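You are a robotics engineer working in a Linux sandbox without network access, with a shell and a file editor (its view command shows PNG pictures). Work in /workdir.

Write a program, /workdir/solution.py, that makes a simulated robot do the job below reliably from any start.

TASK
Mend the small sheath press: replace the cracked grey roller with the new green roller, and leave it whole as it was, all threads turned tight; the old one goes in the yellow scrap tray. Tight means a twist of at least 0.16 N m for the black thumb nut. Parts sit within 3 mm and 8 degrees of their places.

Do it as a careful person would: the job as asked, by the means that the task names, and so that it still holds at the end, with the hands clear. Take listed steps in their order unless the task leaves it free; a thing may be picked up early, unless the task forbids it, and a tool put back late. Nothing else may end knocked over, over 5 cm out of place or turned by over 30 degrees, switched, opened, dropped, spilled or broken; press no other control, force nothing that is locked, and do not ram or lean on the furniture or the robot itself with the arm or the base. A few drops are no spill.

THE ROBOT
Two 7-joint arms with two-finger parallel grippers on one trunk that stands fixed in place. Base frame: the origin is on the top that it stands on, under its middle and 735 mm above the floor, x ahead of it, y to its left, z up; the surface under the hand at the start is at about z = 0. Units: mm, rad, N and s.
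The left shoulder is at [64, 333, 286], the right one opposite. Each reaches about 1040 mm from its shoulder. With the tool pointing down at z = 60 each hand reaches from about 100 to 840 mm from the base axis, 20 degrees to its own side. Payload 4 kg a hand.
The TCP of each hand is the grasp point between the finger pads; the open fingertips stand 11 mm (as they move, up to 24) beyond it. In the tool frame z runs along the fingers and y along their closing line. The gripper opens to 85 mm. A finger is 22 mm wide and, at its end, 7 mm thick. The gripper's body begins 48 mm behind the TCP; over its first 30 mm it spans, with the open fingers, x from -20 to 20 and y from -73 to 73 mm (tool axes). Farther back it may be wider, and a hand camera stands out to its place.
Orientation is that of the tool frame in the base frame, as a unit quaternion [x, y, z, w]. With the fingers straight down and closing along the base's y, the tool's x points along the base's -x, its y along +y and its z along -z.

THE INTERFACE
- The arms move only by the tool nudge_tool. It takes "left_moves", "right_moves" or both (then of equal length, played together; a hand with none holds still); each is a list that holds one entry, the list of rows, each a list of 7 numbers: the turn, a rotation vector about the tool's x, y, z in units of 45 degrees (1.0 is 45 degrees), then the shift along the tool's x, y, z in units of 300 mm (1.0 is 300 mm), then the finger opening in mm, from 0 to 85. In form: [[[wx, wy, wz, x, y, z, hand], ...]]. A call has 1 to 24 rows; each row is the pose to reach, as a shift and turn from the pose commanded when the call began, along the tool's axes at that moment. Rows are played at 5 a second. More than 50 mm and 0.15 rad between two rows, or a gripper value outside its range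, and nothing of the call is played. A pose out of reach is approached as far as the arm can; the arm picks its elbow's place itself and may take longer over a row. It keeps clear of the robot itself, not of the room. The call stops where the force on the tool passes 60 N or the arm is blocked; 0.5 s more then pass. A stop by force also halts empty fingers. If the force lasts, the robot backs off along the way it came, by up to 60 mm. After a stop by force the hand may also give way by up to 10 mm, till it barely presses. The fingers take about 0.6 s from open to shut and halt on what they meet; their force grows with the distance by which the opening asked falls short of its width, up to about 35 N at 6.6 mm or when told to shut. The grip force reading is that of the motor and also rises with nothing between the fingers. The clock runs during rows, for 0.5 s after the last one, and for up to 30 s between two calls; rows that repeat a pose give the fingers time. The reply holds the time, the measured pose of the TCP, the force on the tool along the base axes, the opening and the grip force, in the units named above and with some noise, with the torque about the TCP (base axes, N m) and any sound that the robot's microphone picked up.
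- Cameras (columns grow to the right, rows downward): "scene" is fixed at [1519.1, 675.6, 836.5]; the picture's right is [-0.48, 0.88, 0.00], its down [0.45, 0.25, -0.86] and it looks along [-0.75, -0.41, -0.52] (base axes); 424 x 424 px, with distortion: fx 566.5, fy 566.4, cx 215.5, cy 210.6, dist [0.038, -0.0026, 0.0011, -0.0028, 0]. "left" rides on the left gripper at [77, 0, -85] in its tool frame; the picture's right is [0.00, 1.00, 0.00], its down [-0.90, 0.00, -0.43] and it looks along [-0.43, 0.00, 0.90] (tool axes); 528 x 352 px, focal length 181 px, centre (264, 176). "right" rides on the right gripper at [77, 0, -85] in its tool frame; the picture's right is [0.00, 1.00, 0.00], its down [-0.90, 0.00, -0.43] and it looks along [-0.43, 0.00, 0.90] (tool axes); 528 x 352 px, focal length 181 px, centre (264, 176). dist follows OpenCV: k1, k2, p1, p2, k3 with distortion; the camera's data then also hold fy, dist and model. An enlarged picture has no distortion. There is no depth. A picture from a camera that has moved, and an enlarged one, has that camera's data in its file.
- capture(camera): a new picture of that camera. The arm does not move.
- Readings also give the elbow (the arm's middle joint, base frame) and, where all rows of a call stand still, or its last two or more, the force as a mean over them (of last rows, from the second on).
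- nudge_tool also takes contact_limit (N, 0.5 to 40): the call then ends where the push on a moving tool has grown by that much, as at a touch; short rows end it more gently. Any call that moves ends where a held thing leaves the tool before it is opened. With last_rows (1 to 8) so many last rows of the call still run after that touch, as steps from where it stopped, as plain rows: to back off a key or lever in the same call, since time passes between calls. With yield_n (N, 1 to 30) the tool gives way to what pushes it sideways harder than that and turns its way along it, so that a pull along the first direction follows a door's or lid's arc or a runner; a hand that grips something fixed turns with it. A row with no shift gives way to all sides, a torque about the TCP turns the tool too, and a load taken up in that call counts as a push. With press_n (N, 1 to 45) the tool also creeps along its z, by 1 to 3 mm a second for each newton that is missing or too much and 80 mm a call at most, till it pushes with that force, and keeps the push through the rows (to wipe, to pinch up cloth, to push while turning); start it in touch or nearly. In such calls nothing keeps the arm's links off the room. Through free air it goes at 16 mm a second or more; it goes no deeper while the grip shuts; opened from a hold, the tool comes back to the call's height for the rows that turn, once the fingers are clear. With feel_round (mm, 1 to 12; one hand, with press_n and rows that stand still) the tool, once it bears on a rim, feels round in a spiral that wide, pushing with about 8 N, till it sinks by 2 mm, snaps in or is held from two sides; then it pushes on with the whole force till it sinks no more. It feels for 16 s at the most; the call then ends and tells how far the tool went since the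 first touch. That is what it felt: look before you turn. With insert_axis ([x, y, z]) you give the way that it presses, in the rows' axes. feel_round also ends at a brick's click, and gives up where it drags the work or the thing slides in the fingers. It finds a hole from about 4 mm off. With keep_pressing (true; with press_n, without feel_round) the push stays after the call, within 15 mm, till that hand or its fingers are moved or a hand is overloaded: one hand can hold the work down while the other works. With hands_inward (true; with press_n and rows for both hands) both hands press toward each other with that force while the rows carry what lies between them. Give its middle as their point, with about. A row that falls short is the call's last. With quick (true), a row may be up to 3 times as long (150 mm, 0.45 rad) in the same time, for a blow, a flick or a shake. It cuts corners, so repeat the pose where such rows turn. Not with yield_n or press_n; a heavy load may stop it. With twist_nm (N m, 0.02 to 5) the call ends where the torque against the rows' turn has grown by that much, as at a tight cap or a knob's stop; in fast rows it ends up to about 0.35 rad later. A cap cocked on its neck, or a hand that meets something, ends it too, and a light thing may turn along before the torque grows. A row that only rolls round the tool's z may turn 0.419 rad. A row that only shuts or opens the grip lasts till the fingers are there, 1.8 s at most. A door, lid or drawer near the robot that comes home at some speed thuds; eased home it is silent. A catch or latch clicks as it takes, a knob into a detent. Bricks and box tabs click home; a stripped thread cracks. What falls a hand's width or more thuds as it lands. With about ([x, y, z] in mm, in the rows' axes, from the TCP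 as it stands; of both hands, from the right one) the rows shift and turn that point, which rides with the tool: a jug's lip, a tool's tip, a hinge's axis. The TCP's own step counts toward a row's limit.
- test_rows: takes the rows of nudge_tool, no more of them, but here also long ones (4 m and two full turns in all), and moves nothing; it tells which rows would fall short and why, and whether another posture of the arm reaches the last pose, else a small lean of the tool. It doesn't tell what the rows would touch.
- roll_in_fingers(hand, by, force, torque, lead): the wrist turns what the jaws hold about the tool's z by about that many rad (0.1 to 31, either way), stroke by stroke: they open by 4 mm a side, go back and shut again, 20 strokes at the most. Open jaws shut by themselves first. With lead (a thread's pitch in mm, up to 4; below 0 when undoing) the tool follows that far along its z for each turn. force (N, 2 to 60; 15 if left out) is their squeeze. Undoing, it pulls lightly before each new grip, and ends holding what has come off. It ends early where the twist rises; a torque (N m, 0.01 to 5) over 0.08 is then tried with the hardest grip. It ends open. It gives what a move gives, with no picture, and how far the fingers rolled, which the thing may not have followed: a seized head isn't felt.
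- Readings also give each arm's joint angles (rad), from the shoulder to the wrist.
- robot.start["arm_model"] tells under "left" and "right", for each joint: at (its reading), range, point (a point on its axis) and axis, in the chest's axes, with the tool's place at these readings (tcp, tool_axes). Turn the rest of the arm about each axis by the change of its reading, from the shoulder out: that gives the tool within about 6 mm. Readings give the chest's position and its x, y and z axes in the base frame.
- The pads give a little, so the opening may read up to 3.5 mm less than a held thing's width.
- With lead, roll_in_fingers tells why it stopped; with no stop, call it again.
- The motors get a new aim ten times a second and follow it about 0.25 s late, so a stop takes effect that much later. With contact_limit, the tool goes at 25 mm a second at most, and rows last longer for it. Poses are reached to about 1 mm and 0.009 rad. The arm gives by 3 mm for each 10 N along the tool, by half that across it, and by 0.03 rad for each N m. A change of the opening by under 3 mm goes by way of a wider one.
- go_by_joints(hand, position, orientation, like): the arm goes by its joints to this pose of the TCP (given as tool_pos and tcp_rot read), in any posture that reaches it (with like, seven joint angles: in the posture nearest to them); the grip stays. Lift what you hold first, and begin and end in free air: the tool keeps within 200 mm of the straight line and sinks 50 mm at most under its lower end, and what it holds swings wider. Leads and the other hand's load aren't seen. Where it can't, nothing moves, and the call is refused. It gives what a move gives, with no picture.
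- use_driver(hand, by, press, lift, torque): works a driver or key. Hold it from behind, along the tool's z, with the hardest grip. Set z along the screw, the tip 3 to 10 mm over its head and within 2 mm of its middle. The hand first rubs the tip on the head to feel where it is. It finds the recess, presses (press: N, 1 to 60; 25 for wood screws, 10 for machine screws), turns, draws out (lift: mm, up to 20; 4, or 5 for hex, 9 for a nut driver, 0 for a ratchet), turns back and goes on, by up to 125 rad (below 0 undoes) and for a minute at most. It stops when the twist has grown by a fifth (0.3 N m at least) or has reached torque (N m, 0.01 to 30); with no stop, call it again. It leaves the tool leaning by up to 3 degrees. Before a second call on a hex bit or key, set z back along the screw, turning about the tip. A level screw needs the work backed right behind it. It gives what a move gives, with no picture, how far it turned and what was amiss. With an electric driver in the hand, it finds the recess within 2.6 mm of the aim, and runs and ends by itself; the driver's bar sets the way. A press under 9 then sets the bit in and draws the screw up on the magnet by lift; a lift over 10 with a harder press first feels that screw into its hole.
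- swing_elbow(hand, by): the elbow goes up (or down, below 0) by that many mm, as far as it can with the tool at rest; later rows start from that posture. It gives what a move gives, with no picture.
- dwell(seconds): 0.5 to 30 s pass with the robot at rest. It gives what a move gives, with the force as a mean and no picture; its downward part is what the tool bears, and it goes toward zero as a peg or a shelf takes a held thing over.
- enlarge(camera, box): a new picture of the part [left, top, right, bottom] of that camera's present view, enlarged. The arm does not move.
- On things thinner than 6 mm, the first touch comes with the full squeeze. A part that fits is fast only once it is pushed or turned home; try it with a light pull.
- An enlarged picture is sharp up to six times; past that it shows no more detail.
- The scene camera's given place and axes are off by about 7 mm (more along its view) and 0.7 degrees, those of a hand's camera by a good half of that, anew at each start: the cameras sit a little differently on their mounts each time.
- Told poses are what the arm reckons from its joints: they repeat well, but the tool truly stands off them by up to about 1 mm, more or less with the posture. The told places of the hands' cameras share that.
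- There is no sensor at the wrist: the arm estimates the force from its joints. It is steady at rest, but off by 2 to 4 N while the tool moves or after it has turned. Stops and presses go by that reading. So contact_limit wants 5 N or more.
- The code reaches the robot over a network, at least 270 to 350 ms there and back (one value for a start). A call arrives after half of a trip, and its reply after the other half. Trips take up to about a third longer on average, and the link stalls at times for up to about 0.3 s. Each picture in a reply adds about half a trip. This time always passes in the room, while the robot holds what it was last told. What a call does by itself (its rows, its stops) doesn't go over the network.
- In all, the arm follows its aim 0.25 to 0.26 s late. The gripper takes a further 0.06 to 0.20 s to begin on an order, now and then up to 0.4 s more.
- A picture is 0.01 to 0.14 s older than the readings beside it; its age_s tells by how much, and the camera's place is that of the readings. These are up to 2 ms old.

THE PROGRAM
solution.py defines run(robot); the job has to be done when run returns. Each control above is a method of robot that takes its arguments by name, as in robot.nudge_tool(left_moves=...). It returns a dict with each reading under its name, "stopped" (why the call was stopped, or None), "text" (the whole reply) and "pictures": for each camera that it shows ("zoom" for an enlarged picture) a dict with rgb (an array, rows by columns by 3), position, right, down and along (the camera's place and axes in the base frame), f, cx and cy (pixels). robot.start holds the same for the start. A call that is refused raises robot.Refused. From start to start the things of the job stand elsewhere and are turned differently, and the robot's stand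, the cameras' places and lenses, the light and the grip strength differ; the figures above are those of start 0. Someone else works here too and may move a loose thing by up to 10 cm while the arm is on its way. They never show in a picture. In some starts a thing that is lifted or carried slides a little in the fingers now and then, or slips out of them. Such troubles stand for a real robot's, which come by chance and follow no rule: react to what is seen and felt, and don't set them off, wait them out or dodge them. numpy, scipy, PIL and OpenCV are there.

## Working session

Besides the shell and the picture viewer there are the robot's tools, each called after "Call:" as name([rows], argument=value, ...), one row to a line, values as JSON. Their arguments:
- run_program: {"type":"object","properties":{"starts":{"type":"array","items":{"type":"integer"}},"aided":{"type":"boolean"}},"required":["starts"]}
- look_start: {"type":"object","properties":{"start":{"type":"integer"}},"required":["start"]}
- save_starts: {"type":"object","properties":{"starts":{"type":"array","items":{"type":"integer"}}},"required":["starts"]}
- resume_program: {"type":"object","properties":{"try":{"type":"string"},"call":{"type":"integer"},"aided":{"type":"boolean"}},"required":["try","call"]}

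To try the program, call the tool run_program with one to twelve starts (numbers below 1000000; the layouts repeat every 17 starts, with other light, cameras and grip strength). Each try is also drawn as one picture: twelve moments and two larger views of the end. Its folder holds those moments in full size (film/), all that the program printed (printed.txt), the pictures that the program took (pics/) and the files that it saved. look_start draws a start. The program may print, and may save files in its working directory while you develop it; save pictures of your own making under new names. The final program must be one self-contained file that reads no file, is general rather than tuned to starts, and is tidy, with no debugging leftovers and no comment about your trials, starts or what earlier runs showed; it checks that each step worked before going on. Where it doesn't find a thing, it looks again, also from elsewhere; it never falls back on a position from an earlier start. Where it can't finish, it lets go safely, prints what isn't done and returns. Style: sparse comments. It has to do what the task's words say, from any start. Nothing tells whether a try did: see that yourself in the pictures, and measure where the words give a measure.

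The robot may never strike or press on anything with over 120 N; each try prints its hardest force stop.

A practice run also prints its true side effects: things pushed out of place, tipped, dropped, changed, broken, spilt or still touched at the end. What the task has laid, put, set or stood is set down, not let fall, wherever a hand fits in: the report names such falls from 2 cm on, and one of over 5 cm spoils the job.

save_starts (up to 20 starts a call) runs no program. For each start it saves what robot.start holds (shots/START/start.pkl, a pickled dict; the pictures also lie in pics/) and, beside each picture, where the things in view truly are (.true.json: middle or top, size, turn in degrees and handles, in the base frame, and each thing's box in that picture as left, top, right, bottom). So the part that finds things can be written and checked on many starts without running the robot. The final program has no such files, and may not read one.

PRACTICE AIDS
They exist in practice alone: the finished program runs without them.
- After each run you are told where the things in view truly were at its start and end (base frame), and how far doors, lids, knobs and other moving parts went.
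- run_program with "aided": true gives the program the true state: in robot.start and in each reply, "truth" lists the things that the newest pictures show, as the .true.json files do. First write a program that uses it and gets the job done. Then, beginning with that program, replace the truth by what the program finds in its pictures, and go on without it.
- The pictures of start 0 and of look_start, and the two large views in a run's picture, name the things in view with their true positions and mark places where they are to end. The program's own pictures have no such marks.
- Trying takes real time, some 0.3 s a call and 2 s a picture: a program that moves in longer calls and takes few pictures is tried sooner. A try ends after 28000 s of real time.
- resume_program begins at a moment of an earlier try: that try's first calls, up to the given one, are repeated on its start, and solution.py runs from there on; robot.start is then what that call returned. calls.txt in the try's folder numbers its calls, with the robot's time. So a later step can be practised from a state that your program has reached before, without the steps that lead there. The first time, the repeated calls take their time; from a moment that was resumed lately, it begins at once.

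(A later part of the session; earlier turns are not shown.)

```bash
cd /workdir && cat src/f_cell.py
```

```text
GOOD_MATCH = 0.45
HOVER = 60
HELD_SLACK = (3, 0.4, 3, 0.7, 5, 0.7)
FIRST_LOOKS = ((560, 200, 380), (520, 0, 400), (520, 420, 380))
POSTURE = (0.5, 0.3, 0.5, 1.3, -0.2, 1.5, 0)
BOARD_LOOKS = ((300, 20), (120, 130), (-120, 130), (-300, 20), (-100, -90), (130, -90), (430, 20))


def raised(pose, by):
    return shift(z=by) @ pose


def hover(tool):
    return raised(tool @ shift(z=-35), HOVER - 35)


def padded(points, margin):
    return np.concatenate([points - margin, points + margin])


class Cell:
    """The arm and what it knows of its work place: looking, planning, picking up and setting down."""

    def __init__(self, robot, parts):
        self.robot, self.parts = robot, parts
        self.arm = self.press = self.held = self.hold = None

    def others(self, part=None):
        return [self.press] + [other for other in self.parts if other.pose is not None and other.name != (part and part.name)]

    def obstacles(self, part=None):
        return [Thing(shapes, self.press.pose) for shapes in (GROUND, CRANK_AND_CHOCKS, PEGS)] + self.others(part)

    def on_press(self, pose):
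        return inverse(self.press.pose) @ pose

    def look(self, points=None):
        view = self.arm.look(points)
        if self.held:
            self.held.pose = view.tool @ self.hold
        return view

    def get_ready(self):
        """Takes the right hand out of the way, finds the press and calibrates the left hand's camera on it."""
        right = Arm(self.robot, 'right', self.robot.start)
        right.play(right.path(right.aim, shift(-40, -260, max(400 - right.aim[2, 3], 0)) @ right.aim, 40))
        self.arm = Arm(self.robot, 'left', right.reading)
        pads, outward = [], Rotation.from_matrix((spin(Y, -15) @ DOWN)[:3, :3]).as_quat().tolist()
        for place in FIRST_LOOKS:
            self.arm.take_up(self.robot.go_by_joints(hand='left', position=list(place), orientation=outward, like=list(POSTURE)))
            pads = pads or self.calibrate_on_pads()
            if self.find_press():
                return self.measure_press(pads)
        raise Trouble('the press was not found')

    def calibrate_on_pads(self):
        pads = []
        for opening in (45, 85):
            self.arm.grip(opening)
            self.arm.grip(opening)
            for sign in (-1, 1):
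                pad = apply(self.arm.pose, [0, sign * (opening / 2 + 3), fingertip(opening) - 18])
                view = self.look(padded(pad[None], 22))
                view.hand = Thing(pad_seams(self.arm.width), view.tool)
                pads.append((view, view.hand))
        shifts = grid(1.5, 13.5, 13.5, 15)
        scores = sum(view.edge_scores(pad, shifts @ view.told[:3, :3].T, 1.5, []) for view, pad in pads)
        View.mount = frame(-shifts[scores.argmax()])
        fit([], [], [], [], 1.5, (3, 3, 3, 0.3, 0.3, 0.3), pads)
        return pads

    def find_press(self):
        view = self.look()
        whole = Thing(PRESS + FITTED_PARTS, shift(*view.tool[:2, 3], 12))
        shifts = view.likely(whole, grid(6, 330, 330, 0))
        if not len(shifts):
            return False
        for pose in view.guesses(whole, [whole.pose @ spin(Z, yaw) for yaw in range(0, 360, 6)], shifts, 6, [], 4):
            zoom = self.look(padded(whole.at(pose).points, 15))
            poses = [pose @ spin(Z, yaw + flip) for yaw in range(-6, 7, 2) for flip in (0, 180)]
            match, pose = zoom.refine(whole, poses, grid(2, 12, 12, 4), 2, (3, 3, 3, 0, 0, 2), [])
            if match > 0.55:
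                self.press = Thing(PRESS, pose)
                outward = pose[:3, 0] @ (pose[:3, 3] - self.arm.shoulder) > 0
                self.facing = (pose @ spin(Z, 0 if outward else 180) @ DOWN)[:3, :3]
                return True
        return False

    def measure_press(self, pads):
        fitted = [part for part in self.parts if part.name in FITTED]
        for part in fitted:
            part.pose = self.press.pose @ part.seat
        views = []
        for x, height, yaw in ((0, 280, 90), (0, 280, -90), (0, 280, 0), (STUD_X, 235, 0), (-STUD_X, 235, 0)):
            self.travel(frame(apply(self.press.pose, [x, 0, height]), turn(Z * np.radians(yaw)) @ self.facing))
            near = norm(self.press.points - apply(self.press.pose, [x, 0, 130])) < (60 if x else 200)
            views.append(self.look(padded(self.press.points[near], 25)))
        board = apply(self.press.pose, grid(10, 150, 130, 0) + [0, 50, 0])
        View.white = np.median(np.concatenate([view.sample(view.rgb, board[view.shown(board, self.others())]) for view in views[:3]]), axis=0)
        for view in views:
            view.maps.clear()
        clues = [part for part in fitted if isinstance(part, (Nut, Bar))]
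        rest = [part for part in fitted if part not in clues]
        for reach in (3, 1):
            fit(views, [self.press, *clues], [(3, 3, 3, 0, 0, 2)] + [part.slack for part in clues], rest, reach,
                (1, 1, 1, 0.4, 0.4, 0.4), pads)
        if min(view.match(self.press, fitted) for view in views) < 0.8 * GOOD_MATCH:
            raise Trouble('the press could not be measured')
        for part in fitted:
            part.pose = self.press.pose @ part.seat

    def free(self, tool, margin):
        if not self.arm.reaches(tool):
            return False
        moving = [hand(round(max(self.arm.width, self.arm.opening))).at(tool)]
        if self.held:
            moving.append(self.held.at(tool @ self.hold))
        return all(thing.clear_of(self.obstacles(self.held), margin) for thing in moving)

    def lifted(self, tool, height):
        """The pose raised to this height, and drawn towards the shoulder as far as the reach asks."""
        tool = raised(tool, max(height - self.on_press(tool)[2, 3], 0))
        inward = unit((self.arm.shoulder - tool[:3, 3]) * [1, 1, 0])
        return next(filter(self.arm.reaches, (frame(inward * way) @ tool for way in range(0, 250, 5))), tool)

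    def travel(self, goal):
        """Goes up, across and down, as low as is clear of everything."""
        arm = self.arm
        lowest = 105 if norm((goal - arm.aim)[:2, 3]) > 30 else 0
        for margin, height in itertools.product((12, 5), (lowest, 140, 180, 210, 240, 270)):
            start, end = self.lifted(arm.aim, height), self.lifted(goal, height)
            if (all(self.free(pose, margin) for pose in [start] + arm.path(start, end, 15))
                    and all(self.free(pose, 2) for pose in arm.path(arm.aim, start, 20) + arm.path(goal, end, 20))):
                legs = [leg for leg in ((arm.aim, start), (start, end), (end, goal)) if not np.allclose(*leg)]
                arm.sweep([pose for leg in legs for pose in arm.path(*leg, 30 if self.held else 45)] or [goal])
                return self.check_grip()
        raise Trouble('there is no clear way')

    def vantage(self, point, distance, yaw=0):
        axis = np.cross(unit((point - self.arm.shoulder) * [1, 1, 0]), Z)
        poses = [frame(point, turn(axis * np.radians(lean)) @ turn(Z * np.radians(yaw)) @ self.facing) @ shift(z=-distance)
                 for lean in range(0, 61, 3)]
        return next((pose for pose in poses if self.arm.reaches(pose @ shift(z=15)) and self.free(pose, 15)), None)

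    def track(self, part, reach=10):
        """Measures the part where it is thought to be, and tells whether it is there."""
        view = self.look(padded(part.points, reach))
        turns = [spin(Z, yaw) for yaw in (-part.yaw_step, 0, part.yaw_step)] if part.slack[5] else [np.eye(4)]
        poses = [part.pose @ turned @ spin(Y, tilt) for turned in turns for tilt in part.tilts]
        match, pose = view.refine(part, poses, grid(2, reach, reach, part.unevenness), 2, part.slack, self.others(part))
        if match > GOOD_MATCH:
            part.pose = pose
        return match > GOOD_MATCH

    def scan(self, part, point):
        """Searches the present view round the point for the part."""
        view = self.look()
        step = 5 if isinstance(part, Tray) else 3
        places = point * [1, 1, 0] + self.press.place * Z + grid(step, 190, 190, 0)
        floors = [self.obstacles()[0]] + [other for other in self.others(part) if isinstance(other, Tray)]
        sky = point + 1e6 * Z
        places[:, 2] += (1 - np.min([floor.entry(sky, places).min(0) for floor in floors], axis=0)).clip(-2e-5) * 1e6
        taken = np.min([other.gap(places + 12 * Z) for other in self.others(part)], axis=0) < 5
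        middle = frame(point * [1, 1, 0] + self.press.place * Z, self.press.pose[:3, :3])
        poses = [middle @ rest for rest in part.rests()]
        shifts = view.likely(part.at(poses[0]), places[~taken] - middle[:3, 3])
        found = view.guesses(part, poses, shifts, step, [], 4) if len(shifts) else []
        before = part.pose
        for part.pose in found:
            if self.track(part, 8):
                return True
        part.pose = before
        return False

    def seek(self, part, first=None):
        """Looks for the part, first where it was and then all over the board."""
        points = [apply(self.press.pose, [x, y, 0]) for x, y in BOARD_LOOKS]
        first = apply(self.press.pose, [*first, 0]) if part.pose is None else part.place
        first = first * [1, 1, 0] + self.press.place * Z
        looks = [(first, 0), (first, 80), (first, -80)] + [(point, 0) for point in sorted(points, key=lambda point: norm(point - first))]
        for point, yaw in looks:
            poses = [self.vantage(point, distance, yaw) for distance in (190, 250)]
            poses = [pose for pose in poses if pose is not None]
            if poses:
                self.arm.opening = 85
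                self.travel(poses[0])
                if self.scan(part, point):
                    return
        raise Trouble(f'the {part.name} was not found')

    def awkward(self, tools):
        """A cost for leaning the tool and for turning the wrist far."""
        lean = np.degrees(np.arccos(np.clip(-tools[..., 2, 2], -1, 1)))
        yaw = np.degrees(np.arccos(np.clip(unit(tools[..., :3, 0] * [1, 1, 0]) @ self.facing[:, 0], -1, 1)))
        return lean / 8 + yaw / 100 + 100 * (yaw > 140) - tools[..., :3, 0] @ self.arm.aim[:3, 0] / 10

    def fits(self, part, tool, opening):
        """Whether the open hand can come to the tool's pose and shut on the part there."""
        obstacles = self.obstacles(part)
        way = [tool, tool @ shift(z=-15), tool @ shift(z=-35), hover(tool)]
        return (self.arm.reaches(np.array([*way, raised(tool, 25)])).all()
                and hand(round(part.width)).at(tool).clear_of(obstacles, 1)
                and all(hand(opening).at(pose).clear_of([*obstacles, part], 1.5) for pose in way))

    def levelled(self, part):
        """The part's pose, set upright about the place of the grip if it leans only a little."""
        pose, pivot = part.pose, shift(z=max(part.grip - 18, 0))
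        if angle(pose[:3, 2], Z) > 7:
            return pose
        lean = np.cross(pose[:3, 2], Z) @ pose[:3, :3]
        return pose @ pivot @ frame(axes=turn(lean)) @ inverse(pivot)

    def plan_grasp(self, part):
        costs, grasps = (np.array(column) for column in zip(*part.grasps()))
        twins = np.array(part.twins())
        tools = self.levelled(part) @ twins[:, None] @ grasps
        costs = (costs + self.awkward(tools))[..., None] + [0, 1]
        costs[~self.arm.reaches(tools)] = np.inf
        for twin, grasp, tight in zip(*np.unravel_index(np.argsort(costs, axis=None), costs.shape)):
            if costs[twin, grasp, tight] > 100:
                break
            opening = round(part.width + (9 if tight else 16))
            if self.fits(part, tools[twin, grasp], opening):
                return twins[twin], grasps[grasp], opening
        raise Trouble(f'the {part.name} cannot be gripped where it lies')

    def approach(self, part):
        """Brings the open fingers round the part."""
        for _ in range(5):
            twin, grasp, self.arm.opening = self.plan_grasp(part)
            planned = self.levelled(part) @ twin @ grasp
            self.travel(hover(planned))
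            if not self.track(part):
                self.seek(part)
                continue
            tool = self.levelled(part) @ twin @ grasp
            if norm(tool[:3, 3] - planned[:3, 3]) < 6 and self.fits(part, tool, self.arm.opening):
                part.pose = part.pose @ twin
                self.arm.move(tool @ shift(z=-35))
                self.arm.probe(tool, 10)
                if norm(self.arm.pose[:3, 3] - tool[:3, 3]) > 3:
                    raise Trouble(f'the fingers met something at the {part.name}')
                return
        raise Trouble(f'the {part.name} does not stay in its place')

    def pick(self, part):
        self.approach(part)
        self.arm.grip(0)
        if abs(self.arm.width - part.width + 0.5) > 3:
            raise Trouble(f'the fingers missed the {part.name}')
        self.take(part, inverse(self.arm.pose) @ part.pose)

    def take(self, part, hold):
        """Lifts the gripped part clear."""
        hold[1, 3] = 0
        self.held = part
        self.hold = frame(hold[:3, 3], turn(np.cross(hold[:3, 1], -Y)) @ hold[:3, :3])
        self.lift()
        self.check_hold()

    def lift(self):
        part = self.held
        x, y, z = self.on_press(self.arm.pose @ self.hold)[:3, 3]
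        rise = part.mouth + 14 - z if abs(x) < 140 and abs(y) < 40 else 35
        goal = self.lifted(raised(self.arm.aim, max(rise, 5)), 0)
        for force in (12, 20, 25):
            stopped = self.arm.probe(goal, force, 5)
            self.check_grip()
            if not stopped:
                return
        raise Trouble(f'the {part.name} is stuck')

    def check_grip(self):
        if self.held and self.arm.width < self.held.width - 6:
            part, self.held = self.held, None
            part.pose = self.arm.pose @ self.hold
            raise Trouble(f'the {part.name} has slipped out')

    def check_hold(self):
        """Measures how the part sits in the fingers."""
        part = self.held
        points = part.at(self.arm.pose @ self.hold).points
        views = [self.look(padded(points, 8))]
        ahead = apply(inverse(self.arm.pose), points)[:, 0]
        if ahead.max() > 50:
            views.append(self.look(padded(points[ahead > min(ahead.max(), 105) - 35], 8)))
        pivot = shift(z=max(part.grip - 18, 0))
        slack = np.multiply(HELD_SLACK, np.array(part.slack) > 0)
        for reach, leans in ((4, [0]), (16, range(-30, 31, 5))):
            poses = [part.pose @ pivot @ spin(Y, lean) @ inverse(pivot) for lean in leans]
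            shifts = grid(2, reach, 0, reach) @ views[0].tool[:3, :3].T
            match, pose = views[0].refine(part, poses, shifts, 2, slack, [])
            if match > GOOD_MATCH + (0.1 if reach < 10 else 0):
                part.pose = pose
                fit(views, [part], [slack], [], 1.5)
                self.hold = inverse(views[0].tool) @ part.pose
                return
        raise Trouble(f'the {part.name} does not sit in the fingers as it should')

    def tool_for(self, pose):
        """The handiest pose of the tool that gives the held part this pose."""
        tools = [pose @ twin @ inverse(self.hold) for twin in Part.twins(self.held)]
        return min(tools, key=self.awkward)

    def room_at(self, pose):
        """Whether the held part can be set down so, leaving room to grip it and its neighbours."""
        part, tool = self.held, self.tool_for(pose)
        there, loose = part.at(pose), self.obstacles(part)[1:]
        hands = [hand(round(other.width + 16)).at(other.pose @ other.grasp()) for other in self.others(part)[1:]
                 if not isinstance(other, Tray) and other.place[2] < self.press.place[2] + 30]
        again = min([pose @ twin @ part.grasp(lean) for twin in Part.twins(part) for lean in part.leans],
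                    key=lambda grasp: self.awkward(grasp) + 100 * ~self.arm.reaches(hover(grasp)))
        return (there.clear_of(loose, 10) and there.clear_of(hands, 5)
                and all(self.arm.reaches(hover(grasp)) and self.arm.reaches(grasp) for grasp in (tool, again))
                and all(hand(round(part.width + 16)).at(grasp).clear_of(loose, 7) for grasp in (tool, again)))

    def free_spot(self, view=None):
        part = self.held
        offsets = grid(10, 500, 300)
        for x, y in part.spot + offsets[np.argsort(norm(offsets))]:
            pose = self.press.pose @ shift(x, y, part.base)
            half = np.ptp(skeleton(tuple(part.shapes)), axis=0) / 2
            foot = grid(4, half[0] + 8, half[1] + 22, 0) + [x, y, -1]
            if BOARD.gap(foot).max() > 0 or not self.room_at(pose):
                continue
            if view:
                foot = apply(self.press.pose, foot + Z)
                foot = foot[view.shown(foot, self.obstacles()[1:])]
                if len(foot) and np.mean(view.sample(view.colour_map('board'), foot) < 0.2) > 0.06:
                    continue
            return pose
        raise Trouble(f'there is no room for the {part.name}')

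    def park(self):
        """Stands the held part on a bare place of the board."""
        self.travel(hover(self.tool_for(self.free_spot())))
        self.set_down(self.free_spot(self.look()))

    def set_down(self, pose):
        self.travel(raised(self.tool_for(pose), 20))
        self.check_hold()
        tool = self.tool_for(pose)
        self.arm.move(raised(tool, 8))
        self.arm.probe(raised(tool, -1.5), 8, 3)
        self.check_grip()
        if self.arm.pose[2, 3] - tool[2, 3] > 3:
            raise Trouble(f'the {self.held.name} met something on its way down')
        self.let_go()

    def let_go(self):
        part, self.held = self.held, None
        part.pose = self.arm.pose @ self.hold
        self.arm.grip(part.width + 12)
        self.back_off()
        if not self.track(part):
            self.seek(part)

    def back_off(self):
        clear = self.lifted(hover(self.arm.aim), 0)
        self.arm.probe(self.arm.aim @ shift(z=-25), 15, 5)
        self.arm.move(clear)
```

```bash
cd /workdir && cat src/g_job.py; cat dev/trace.py; cat mkresume.py; cat lg; cat tr.py; cat vv.py; cat dev/off.py
```

```text
TIGHT = 0.3
FITTED = ('near nut', 'far nut', 'top bar', 'near block', 'far block', 'grey roller')


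class Repair(Cell):
    def __init__(self, robot):
        self.nuts = [Nut('near nut', shift(-STUD_X, 0, 170.5), (-275, 155)), Nut('far nut', shift(STUD_X, 0, 170.5), (-230, 155))]
        self.bar = Bar('top bar', shift(z=156.5), (10, 155))
        self.blocks = [Block('near block', shift(-SLOT_X, 0, 105), (-190, 150)), Block('far block', shift(SLOT_X, 0, 105), (-150, 150))]
        self.old, self.new = Roller('grey', shift(z=96), (235, 145)), Roller('green', shift(z=96), (235, 145))
        self.tray = Tray('scrap tray')
        super().__init__(robot, [*self.nuts, self.bar, *self.blocks, self.old, self.new, self.tray])

    def steps(self):
        yield 'finding the green roller', self.seek, self.new, BOARD_LOOKS[0]
        yield 'finding the scrap tray', self.seek, self.tray, BOARD_LOOKS[3]
        for nut in self.nuts:
            yield f'undoing the {nut.name}', self.unscrew, nut
        for part in (self.bar, *self.blocks):
            yield f'taking off the {part.name}', self.take_off, part
        yield 'scrapping the grey roller', self.scrap
        for part in (self.new, *self.blocks, self.bar, *self.nuts):
            yield f'fitting the {part.name}', self.mount, part
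        for nut in self.nuts:
            yield f'tightening the {nut.name}', self.tighten, nut

    def off_seat(self, part):
        """How far the part is from its seat: sideways, upwards and in its lean."""
        pose = inverse(part.seat) @ self.on_press(part.pose)
        lean = abs(90 - angle(pose[:3, 0], Z)) if isinstance(part, Roller) else angle(pose[:3, 2], Z)
        return norm(pose[:2, 3]), pose[2, 3], lean

    def seated(self, part):
        sideways, up, lean = self.off_seat(part)
        return sideways < 2.5 and -2.5 < up < (10 if isinstance(part, Nut) else 1.8) and lean < 7

    def over_nut(self, nut):
        """Centres the open fingers on the nut at their present height and turn."""
        self.arm.opening = 44
        place = nut.place * [1, 1, 0] + self.arm.pose[2, 3] * Z
        self.arm.move(frame(place, self.facing), 10)

    def unscrew(self, nut):
        if not self.seated(nut):
            return self.take_off(nut)
        self.approach(nut)
        for _ in range(4):
            if 'come off' in self.arm.roll(by=-31, lead=-nut.pitch, force=30):
                self.take(nut, inverse(nut.grasp()))
                return self.park()
            self.over_nut(nut)
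        raise Trouble(f'the {nut.name} does not come off')

    def take_off(self, part):
        if self.on_press(part.pose)[2, 3] > 40:
            self.pick(part)
            self.park()

    def scrapped(self):
        return (abs(apply(inverse(self.tray.pose), self.old.points)).max(0) < (92, 107, 48)).all()

    def scrap(self):
        if not self.scrapped():
            self.seek(self.tray)
            self.pick(self.old)
            for _ in range(4):
                before = self.tray.place
                self.travel(raised(self.tool_for(self.place_in_tray()), 110))
                if not self.track(self.tray) and not self.scan(self.tray, before):
                    self.seek(self.tray)
                if norm(self.tray.place - before) < 8:
                    break
            self.set_down(self.place_in_tray())
            self.arm.move(raised(self.arm.aim, 90))
            if not self.track(self.tray):
                self.seek(self.tray)
        if not self.scrapped():
            raise Trouble('the grey roller does not lie in the tray')

    def place_in_tray(self):
        for x, roll in itertools.product((0, 20, -20, 40, -40), (0, 10, -10, 20, -20)):
            pose = self.tray.pose @ shift(x, 0, self.tray.floor + self.old.base) @ spin(Z, 90) @ spin(X, roll)
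            if self.fits(self.old.at(pose), self.tool_for(pose), 52):
                return pose
        raise Trouble('the tray is out of reach')

    def mount(self, part):
        for _ in range(3):
            if self.seated(part):
                return
            self.pick(part)
            seat = self.press.pose @ part.seat
            tool = self.tool_for(seat)
            if angle(tool[:3, 2], -Z) < part.most_lean and self.fits(part.at(seat), tool, round(part.width + 12)):
                self.insert(part)
            else:
                self.park()
        if not self.seated(part):
            raise Trouble(f'the {part.name} does not sit in its place')

    def sight_seat(self, part):
        """The part's seat, from a look at the press from where the hand now is."""
        press = self.press.at(self.press.pose)
        x, _, z = skeleton(tuple(PRESS)).T
        side = part.seat[0, 3] or self.on_press(self.arm.pose)[0, 0]
        view = self.look(padded(press.points[(x * np.sign(side) > 70) & (z > 100)], 5))
        fit([view], [press], [(1.5, 1.5, 0.2, 0, 0, 0.05)], self.others()[1:], 1.5)
        if view.match(press, self.others()[1:]) < 0.7 * GOOD_MATCH:
            raise Trouble('the press is not where it was')
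        return press.pose @ part.seat

    def insert(self, part):
        arm = self.arm
        depth = part.mouth - part.seat[2, 3]
        self.travel(raised(self.tool_for(self.press.pose @ part.seat), depth + 16))
        self.check_hold()
        tool = self.tool_for(self.sight_seat(part))
        arm.move(raised(tool, depth + 6), 5)
        self.check_grip()
        if isinstance(part, Nut):
            tool = raised(tool, part.thread_start - part.seat[2, 3])
        for _ in range(4):
            self.lower(tool)
            if self.caught() if isinstance(part, Nut) else arm.pose[2, 3] - tool[2, 3] < 1.8:
                return self.let_go()
            if isinstance(part, Nut):
                self.lower(tool)
            if not self.feel_for_way_in(part, tool):
                break
            tool = frame((arm.pose - tool)[:3, 3] * [1, 1, 0]) @ tool
        raise Trouble(f'the {part.name} does not go in')

    def lower(self, tool):
        for force in (8, 8, 8):
            before = self.arm.pose[2, 3]
            met = self.arm.probe(raised(tool, -2), force, 3)
            self.check_grip()
            if not met or before - self.arm.pose[2, 3] < 1:
                return

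    def caught(self):
        """Whether the thread holds the nut against a light pull."""
        axis = frame(apply(self.arm.aim, self.hold[:3, 3]))
        pressed = raised(self.arm.aim, self.arm.pose[2, 3] - 2.5 - self.arm.aim[2, 3])
        self.arm.play([axis @ spin(Z, -turned) @ inverse(axis) @ pressed for turned in np.arange(0, 113, 7.5)])
        level = self.arm.pose[2, 3]
        rest = raised(self.arm.aim, level - self.arm.aim[2, 3])
        self.arm.play([rest, raised(rest, 2), raised(rest, 4)])
        caught = self.arm.pose[2, 3] - level < 2
        if caught:
            self.arm.play([rest])
        return caught

    def feel_for_way_in(self, part, tool):
        """Rubs the part round in a widening spiral, lightly pressed down, till it sinks."""
        level = self.arm.pose[2, 3]
        pressed = raised(tool, level - 2 - tool[2, 3])
        turns = np.arange(1, 11) / 10
        for ring in range(7):
            ring = 0.5 * (ring + turns) * np.exp(2j * np.pi * turns)
            across = 0.2 if isinstance(part, Roller) else 1
            self.arm.play([pressed @ shift(point.real, across * point.imag) for point in ring], contact_limit=14)
            self.check_grip()
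            if self.arm.pose[2, 3] < level - 0.9:
                return True
        return False

    def tighten(self, nut):
        self.approach(nut)
        for _ in range(5):
            stop = self.arm.roll(by=25, lead=nut.pitch, torque=TIGHT)
            if stop:
                break
            self.over_nut(nut)
        self.over_nut(nut)
        self.back_off()
        if not self.track(nut) or abs(self.off_seat(nut)[1]) > 2.5:
            raise Trouble(f'the {nut.name} has not run down')

    def recover(self):
        """Empties the hand safely and lifts it clear."""
        if self.held:
            if not self.free(self.arm.aim, 12):
                self.lift()
            self.park()
        elif not self.free(self.arm.aim, 15):
            self.arm.grip(min(max(self.arm.width, self.arm.opening) + 6, 85))
            self.back_off()

    def run(self):
        self.get_ready()
        for name, action, *details in self.steps():
            print(name)
            for attempt in range(5):
                try:
                    if attempt:
                        self.recover()
                    action(*details)
                    break
                except Trouble as trouble:
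                    print(' ', trouble)
            else:
                raise Trouble(f'not done: {name}')
        self.travel(self.lifted(self.arm.aim, 280))


def run(robot):
    try:
        Repair(robot).run()
    except Trouble as trouble:
        print(trouble)


# ---- development tracing ----
import pickle as _pk, time as _time, builtins as _bi
np.set_printoptions(precision=1, suppress=True, linewidth=250)
_S = dict(t=0, n=0, truth=[], job=None, f=None)
def _log(*a):
    if _S['f'] is None: _S['f'] = open('log.txt', 'w')
    _bi.print(f"{_S['t']:7.1f}", *a, file=_S['f'], flush=True)
def print(*a):
    _log('##', *a)
    if str(a[0]).startswith((' ', 'not', 'Not')) : _bi.print(int(_S['t']), *a)
def _e(P):
    return np.r_[P[:3, 3], Rotation.from_matrix(P[:3, :3]).as_euler('ZYX', degrees=True)]
def _truth(part):
    key = {'Nut': 'nut', 'Bar': 'bar', 'Block': 'block', 'Spring': 'spring', 'Tray': 'tray'}.get(type(part).__name__) or part.name
    c = [t for t in _S['truth'] if key in t['name'] and 'centre' in t]
    if not c or part.pose is None: return ''
    mid = apply(part.pose, [0, 0, {'block': 21.2, 'tray': 15}.get(key, 0)])
    t = min(c, key=lambda t: norm(t['centre'] - mid))
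    return f"true {t['centre']} {t['yaw']} tilt {t['tilt']} err {mid - t['centre']}"
class _Robot:
    def __init__(s, r): s.r = r; s.start = r.start; s.Refused = r.Refused; s.k = 0
    def __getattr__(s, name):
        def call(**kw):
            r = getattr(s.r, name)(**kw); s.k += 1
            if 'pictures' in r and r['pictures']:
                _S['truth'] = r.get('truth') or []
                job = _S['job']; pic = dict(list(r['pictures'].values())[0])
                pic['rgb'] = cv2.imencode('.png', pic['rgb'])[1]
                _S['n'] = s.k
                _pk.dump(dict(pic=pic, w=job.arm.width, truth=_S['truth'], mount=View.mount, white=View.white, press=job.press and job.press.pose,
                              parts={p.name: p.pose for p in job.parts}, held=job.held and job.held.name, hold=job.hold), open(f'v{s.k:04d}.pkl', 'wb'))
            elif 'clock' in r:
                _S['t'] = r['clock']
                R = Rotation.from_quat(r['left_tcp_rot']).as_matrix()
                extra = [l[:260] for l in r['text'].split('\n') if not l.startswith(('right_', 'left_', 'chest', 'clock', 'left joint', 'right joint', 'stopped in', 'left joints'))]
                opts = {k: v for k, v in kw.items() if 'moves' not in k and k not in ('hand', 'like', 'position', 'orientation')}
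                rows = kw.get('left_moves', [[]])[0]
                _log(f'  {s.k}', name[:5], len(rows), opts or '', _e(frame(r['left_tool_pos'], R @ DOWN[:3, :3])), 'F', r['left_ft_force'], 'w', r['left_grip_width'], 'q', np.array(r['left_joint angles'])[[0, 2, 5, 6]],
                     ('CONTACT' if "row's line" in (r['stopped'] or '') else (r['stopped'] or '')[:300]), *extra)
            return r
        return call
def _wrap(cls, name, after):
    f = getattr(cls, name)
    def g(self, *a, **k):
        t = _time.process_time()
        out = f(self, *a, **k)
        after(self, a, out, _time.process_time() - t)
        return out
    setattr(cls, name, g)
_wrap(View, 'refine', lambda s, a, o, t: _S.update(m=round(o[0], 2)))
_wrap(Cell, 'track', lambda s, a, o, t: _log('track', _S['n'], a[0].name, _S['m'], _e(a[0].pose), _truth(a[0])))
_wrap(Cell, 'check_hold', lambda s, a, o, t: _log('hold', _S['n'], s.held.name, _S['m'], _e(DOWN @ s.hold), _truth(s.held)))
_wrap(Cell, 'scan', lambda s, a, o, t: _log('scan', a[0].name, o, round(t, 1)))
_wrap(Cell, 'plan_grasp', lambda s, a, o, t: _log('plan', _e(o[0])[3:], _e(o[1] @ DOWN), o[2], round(t, 1)))
_wrap(Cell, 'find_press', lambda s, a, o, t: _log('find_press', o, _S.get('m'), s.press and _e(s.press.pose), round(t, 1)))
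_wrap(Cell, 'measure_press', lambda s, a, o, t: _log('press', _e(s.press.pose), 'mount', _e(View.mount), View.white))
_wrap(Cell, 'free_spot', lambda s, a, o, t: _log('spot', s.on_press(o)[:3, 3], round(t, 1)))
_wrap(Repair, 'sight_seat', lambda s, a, o, t: _log('seat', _S['n'], (inverse(a[0].seat) @ s.on_press(o))[:3, 3], 'tool', _e(s.tool_for(o) @ DOWN)))
_init = Cell.__init__
def _init2(s, *a): _init(s, *a); _S['job'] = s
Cell.__init__ = _init2
_run = run
def run(robot):
    try: _run(_Robot(robot))
    except Exception:
        import traceback; _log(traceback.format_exc()); raise
# mkresume.py RUN PKL STEP  -> dev/resume.py
import sys,pickle,glob,numpy as np
run,k,step=sys.argv[1],int(sys.argv[2]),sys.argv[3]
d=pickle.load(open(glob.glob(f'/workdir/runs/{run}*/v{k:04d}.pkl')[0],'rb'))
am=pickle.load(open(sorted(glob.glob('/workdir/shots/*/start.pkl'))[0],'rb'))['arm_model']
L=lambda a: None if a is None else np.array(a).tolist()
import json
am=json.loads(json.dumps(am,default=L))
open('/workdir/dev/resume.py','w').write(f'''
_D={dict(mount=L(d['mount']),white=L(d['white']),press=L(d['press']),parts={n:L(p) for n,p in d['parts'].items()})!r}
_AM={am!r}
def _ready(self):
    self.robot.start.setdefault('arm_model',_AM)
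    self.arm=Arm(self.robot,'left',self.robot.start)
    View.mount=np.array(_D['mount']); View.white=np.array(_D['white'])
    self.press=Thing(PRESS,np.array(_D['press']))
    self.facing=(self.press.pose@DOWN)[:3,:3]
    for p in self.parts:
        if _D['parts'].get(p.name) is not None: p.pose=np.array(_D['parts'][p.name])
Cell.get_ready=_ready
_steps=Repair.steps
Repair.steps=lambda s: itertools.dropwhile(lambda e: e[0]!={step!r}, _steps(s))
''')
#!/bin/sh
# lg RUN [from-time] [to-time]
f=$(ls -d /workdir/runs/$1*/ | head -1)log.txt
awk -v a=${2:-0} -v b=${3:-99999} '$1>=a && $1<=b || $1 !~ /^[0-9]/' $f | sed 's/   */ /g; s/\[ /[/g; s/ \]/]/g; s/ q \[[^]]*\]//; s/contact_limit/cl/' | sed 's/ stopped: .*//' | cut -c1-${W:-230}
import pickle,glob,sys,numpy as np
# tr.py RUN name : the true places of a thing over the pictures, where they change
last=None
for f in sorted(glob.glob(f'/workdir/runs/{sys.argv[1]}*/v*.pkl')):
    d=pickle.load(open(f,'rb'))
    now=[(t['centre'],t['yaw'],t['tilt']) for t in d['truth'] if sys.argv[2] in t['name']]
    key=[np.round(np.array(c)/2).tolist() for c,_,_ in now]
    if now and key!=last: print(f[-8:-4], now)
    if now: last=key; lf=f
    elif len(sys.argv)>3: print(f[-8:-4],'-')
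print('last seen',lf[-8:-4])
import sys
exec(open('/workdir/dev/off.py').read())
a=sys.argv[1:]
plain='-p' in a
a=[x for x in a if x!='-p']
ims=[]
for x in a:
    if not x.isdigit() or len(x)==3 and x is a[0]: run=x; continue
    v=lv(run,int(x)); ims.append(draw(v,[] if plain else None,sc=1 if len(a)>5 else 1.5))
save(ims,3 if len(a)>5 else 2)
import pickle,glob,sys,time
exec(''.join(open(f).read() for f in sorted(glob.glob('/workdir/src/[a-z]_*.py'))))
np.set_printoptions(precision=2,suppress=True,linewidth=200)
def lv(run,k):
    f=glob.glob(f'/workdir/runs/{run}*/v{k:04d}.pkl')[0]; d=pickle.load(open(f,'rb'))
    pic=dict(d['pic']); pic['rgb']=cv2.imdecode(pic['rgb'],-1)
    View.mount=d['mount']; View.white=d['white']
    v=View(pic,d['w']); v.d=d; v.file=f
    j=Repair(None); v.job=j
    if d['press'] is not None: j.press=Thing(PRESS,d['press'])
    for p in j.parts:
        p.pose=d['parts'].get(p.name)
        if p.name==d['held']: j.held=p; j.hold=d['hold']; p.pose=v.tool@j.hold
    v.part={p.name:p for p in j.parts}
    return v
def draw(v,things=None,sc=2,hand=False,gamma=0.7,label=None):
    if things is None: things=[t for t in [v.job.press]+v.job.parts if t is not None and t.pose is not None]
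    im=cv2.resize(np.uint8(255*(v.rgb/255)**gamma),None,fx=sc,fy=sc,interpolation=cv2.INTER_CUBIC)
    for t in list(things)+[v.hand]*hand:
        p,px,n=v.outline(t,[o for o in things if o is not t])
        for q in px: cv2.circle(im,tuple(np.int32(((q+.5)*sc-.5)*16)),int(9*sc)+2,(0,255,255),-1,cv2.LINE_AA,4)
    cv2.putText(im,label or v.file.split('/runs/')[-1],(4,14),0,0.45,(255,0,0),1,cv2.LINE_AA)
    return im
def save(ims,n,out='/workdir/pics/m.png'):
    h=max(i.shape[0] for i in ims);w=max(i.shape[1] for i in ims)
    m=np.zeros((h*((len(ims)+n-1)//n),w*n,3),'u1')
    for k,i in enumerate(ims): m[k//n*h:k//n*h+i.shape[0],k%n*w:k%n*w+i.shape[1]]=i
    cv2.imwrite(out,m[...,::-1])
def show(P): return np.r_[P[:3,3],Rotation.from_matrix(P[:3,:3]).as_euler('ZYX',degrees=True)]
```

View /workdir/start0/pics/000_scene.png

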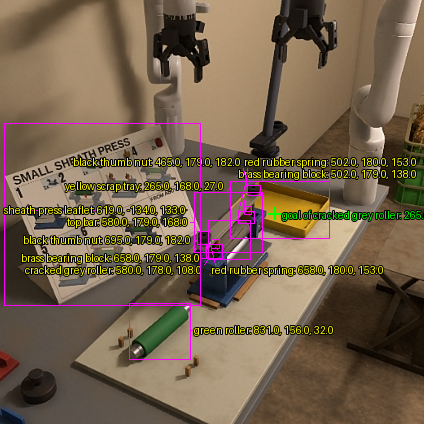

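```bash
cd /workdir && ls runs && for r in runs/015*; do echo $r; grep -a '##' $r/log.txt | awk '{$2="";print}' | cut -c1-110 | tail -32; done
```

```text
002_start0
003_start0
004_start0
005_start0
006_start0
007_start0
008_start0
009_start0
010_start1
010_start2
010_start3
010_start4
010_start5
010_start6
011_start0
012_start0
013_start0
014_start0
014_start14
014_start2
014_start9
015_start0
015_start14
015_start2
015_start7
015_start8
015_start9
016_start7
017_start9
runs/015_start0
43.5  finding the green roller
49.1  finding the scrap tray
57.2  undoing the near nut
294.1  undoing the far nut
534.8  taking off the top bar
560.6  taking off the near block
586.1  taking off the far block
610.8  scrapping the grey roller
648.1  fitting the green roller
750.7  fitting the near block
792.0  fitting the far block
820.1  fitting the top bar
848.3  fitting the near nut
892.0  the near nut does not go in
949.1  the near nut does not go in
1006.4  the near nut does not go in
1064.5  the near nut does not go in
1088.4  the fingers met something at the near nut
1088.4  not done: fitting the near nut
runs/015_start14
44.6  finding the green roller
50.5  finding the scrap tray
58.3  undoing the near nut
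295.5  undoing the far nut
536.1  taking off the top bar
562.6  taking off the near block
588.5  taking off the far block
613.6  scrapping the grey roller
652.5  fitting the green roller
688.1  fitting the near block
721.4  fitting the far block
850.3  the far block does not go in
952.0  the far block does not sit in its place
1021.2  the far block does not sit in its place
1096.8  the far block does not go in
1172.8  the far block does not go in
1172.8  not done: fitting the far block
runs/015_start2
45.8  finding the green roller
52.1  finding the scrap tray
59.1  undoing the near nut
282.2  a move was stopped (stopped in row 16 (left hand): the held thing left the tool; the commanded pose is 
286.4  the near nut has slipped out
297.5  the near nut cannot be gripped where it lies
297.5  undoing the far nut
539.4  taking off the top bar
565.3  taking off the near block
590.9  taking off the far block
618.7  scrapping the grey roller
639.0  the grey roller has slipped out
662.0  the fingers missed the grey roller
727.5  the grey roller does not stay in its place
770.2  the fingers missed the grey roller
806.2  the grey roller cannot be gripped where it lies
806.2  not done: scrapping the grey roller
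runs/015_start7
45.2  finding the green roller
50.9  finding the scrap tray
58.9  undoing the near nut
298.8  undoing the far nut
540.2  taking off the top bar
566.9  taking off the near block
592.8  taking off the far block
620.2  scrapping the grey roller
660.3  fitting the green roller
694.4  fitting the near block
753.2  fitting the far block
793.4  fitting the top bar
820.1  fitting the near nut
865.0  the near nut does not go in
923.8  the near nut does not go in
982.2  the near nut does not go in
1042.1  the near nut does not go in
1103.7  the near nut does not go in
1103.7  not done: fitting the near nut
runs/015_start8
45.0  finding the green roller
50.7  finding the scrap tray
58.2  undoing the near nut
298.3  undoing the far nut
303.4  a move was stopped (out of reach)
304.5  a move was stopped (out of reach)
305.6  a move was stopped (out of reach)
306.8  a move was stopped (out of reach)
307.9  a move was stopped (out of reach)
307.9  not done: undoing the far nut
runs/015_start9
43.3  finding the green roller
48.7  finding the scrap tray
55.7  undoing the near nut
293.5  undoing the far nut
535.1  taking off the top bar
560.2  taking off the near block
585.0  taking off the far block
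610.1  scrapping the grey roller
647.8  fitting the green roller
668.8  a move was stopped (stopped in row 8 (left hand): the held thing left the tool; the commanded pose is n
670.6  the green roller has slipped out
697.5  a move was stopped (stopped in row 7 (left hand): the arm was blocked; the commanded pose is now the me
706.2  the green roller met something on its way down
728.5  the fingers met something at the green roller
728.5  not done: fitting the green roller
```

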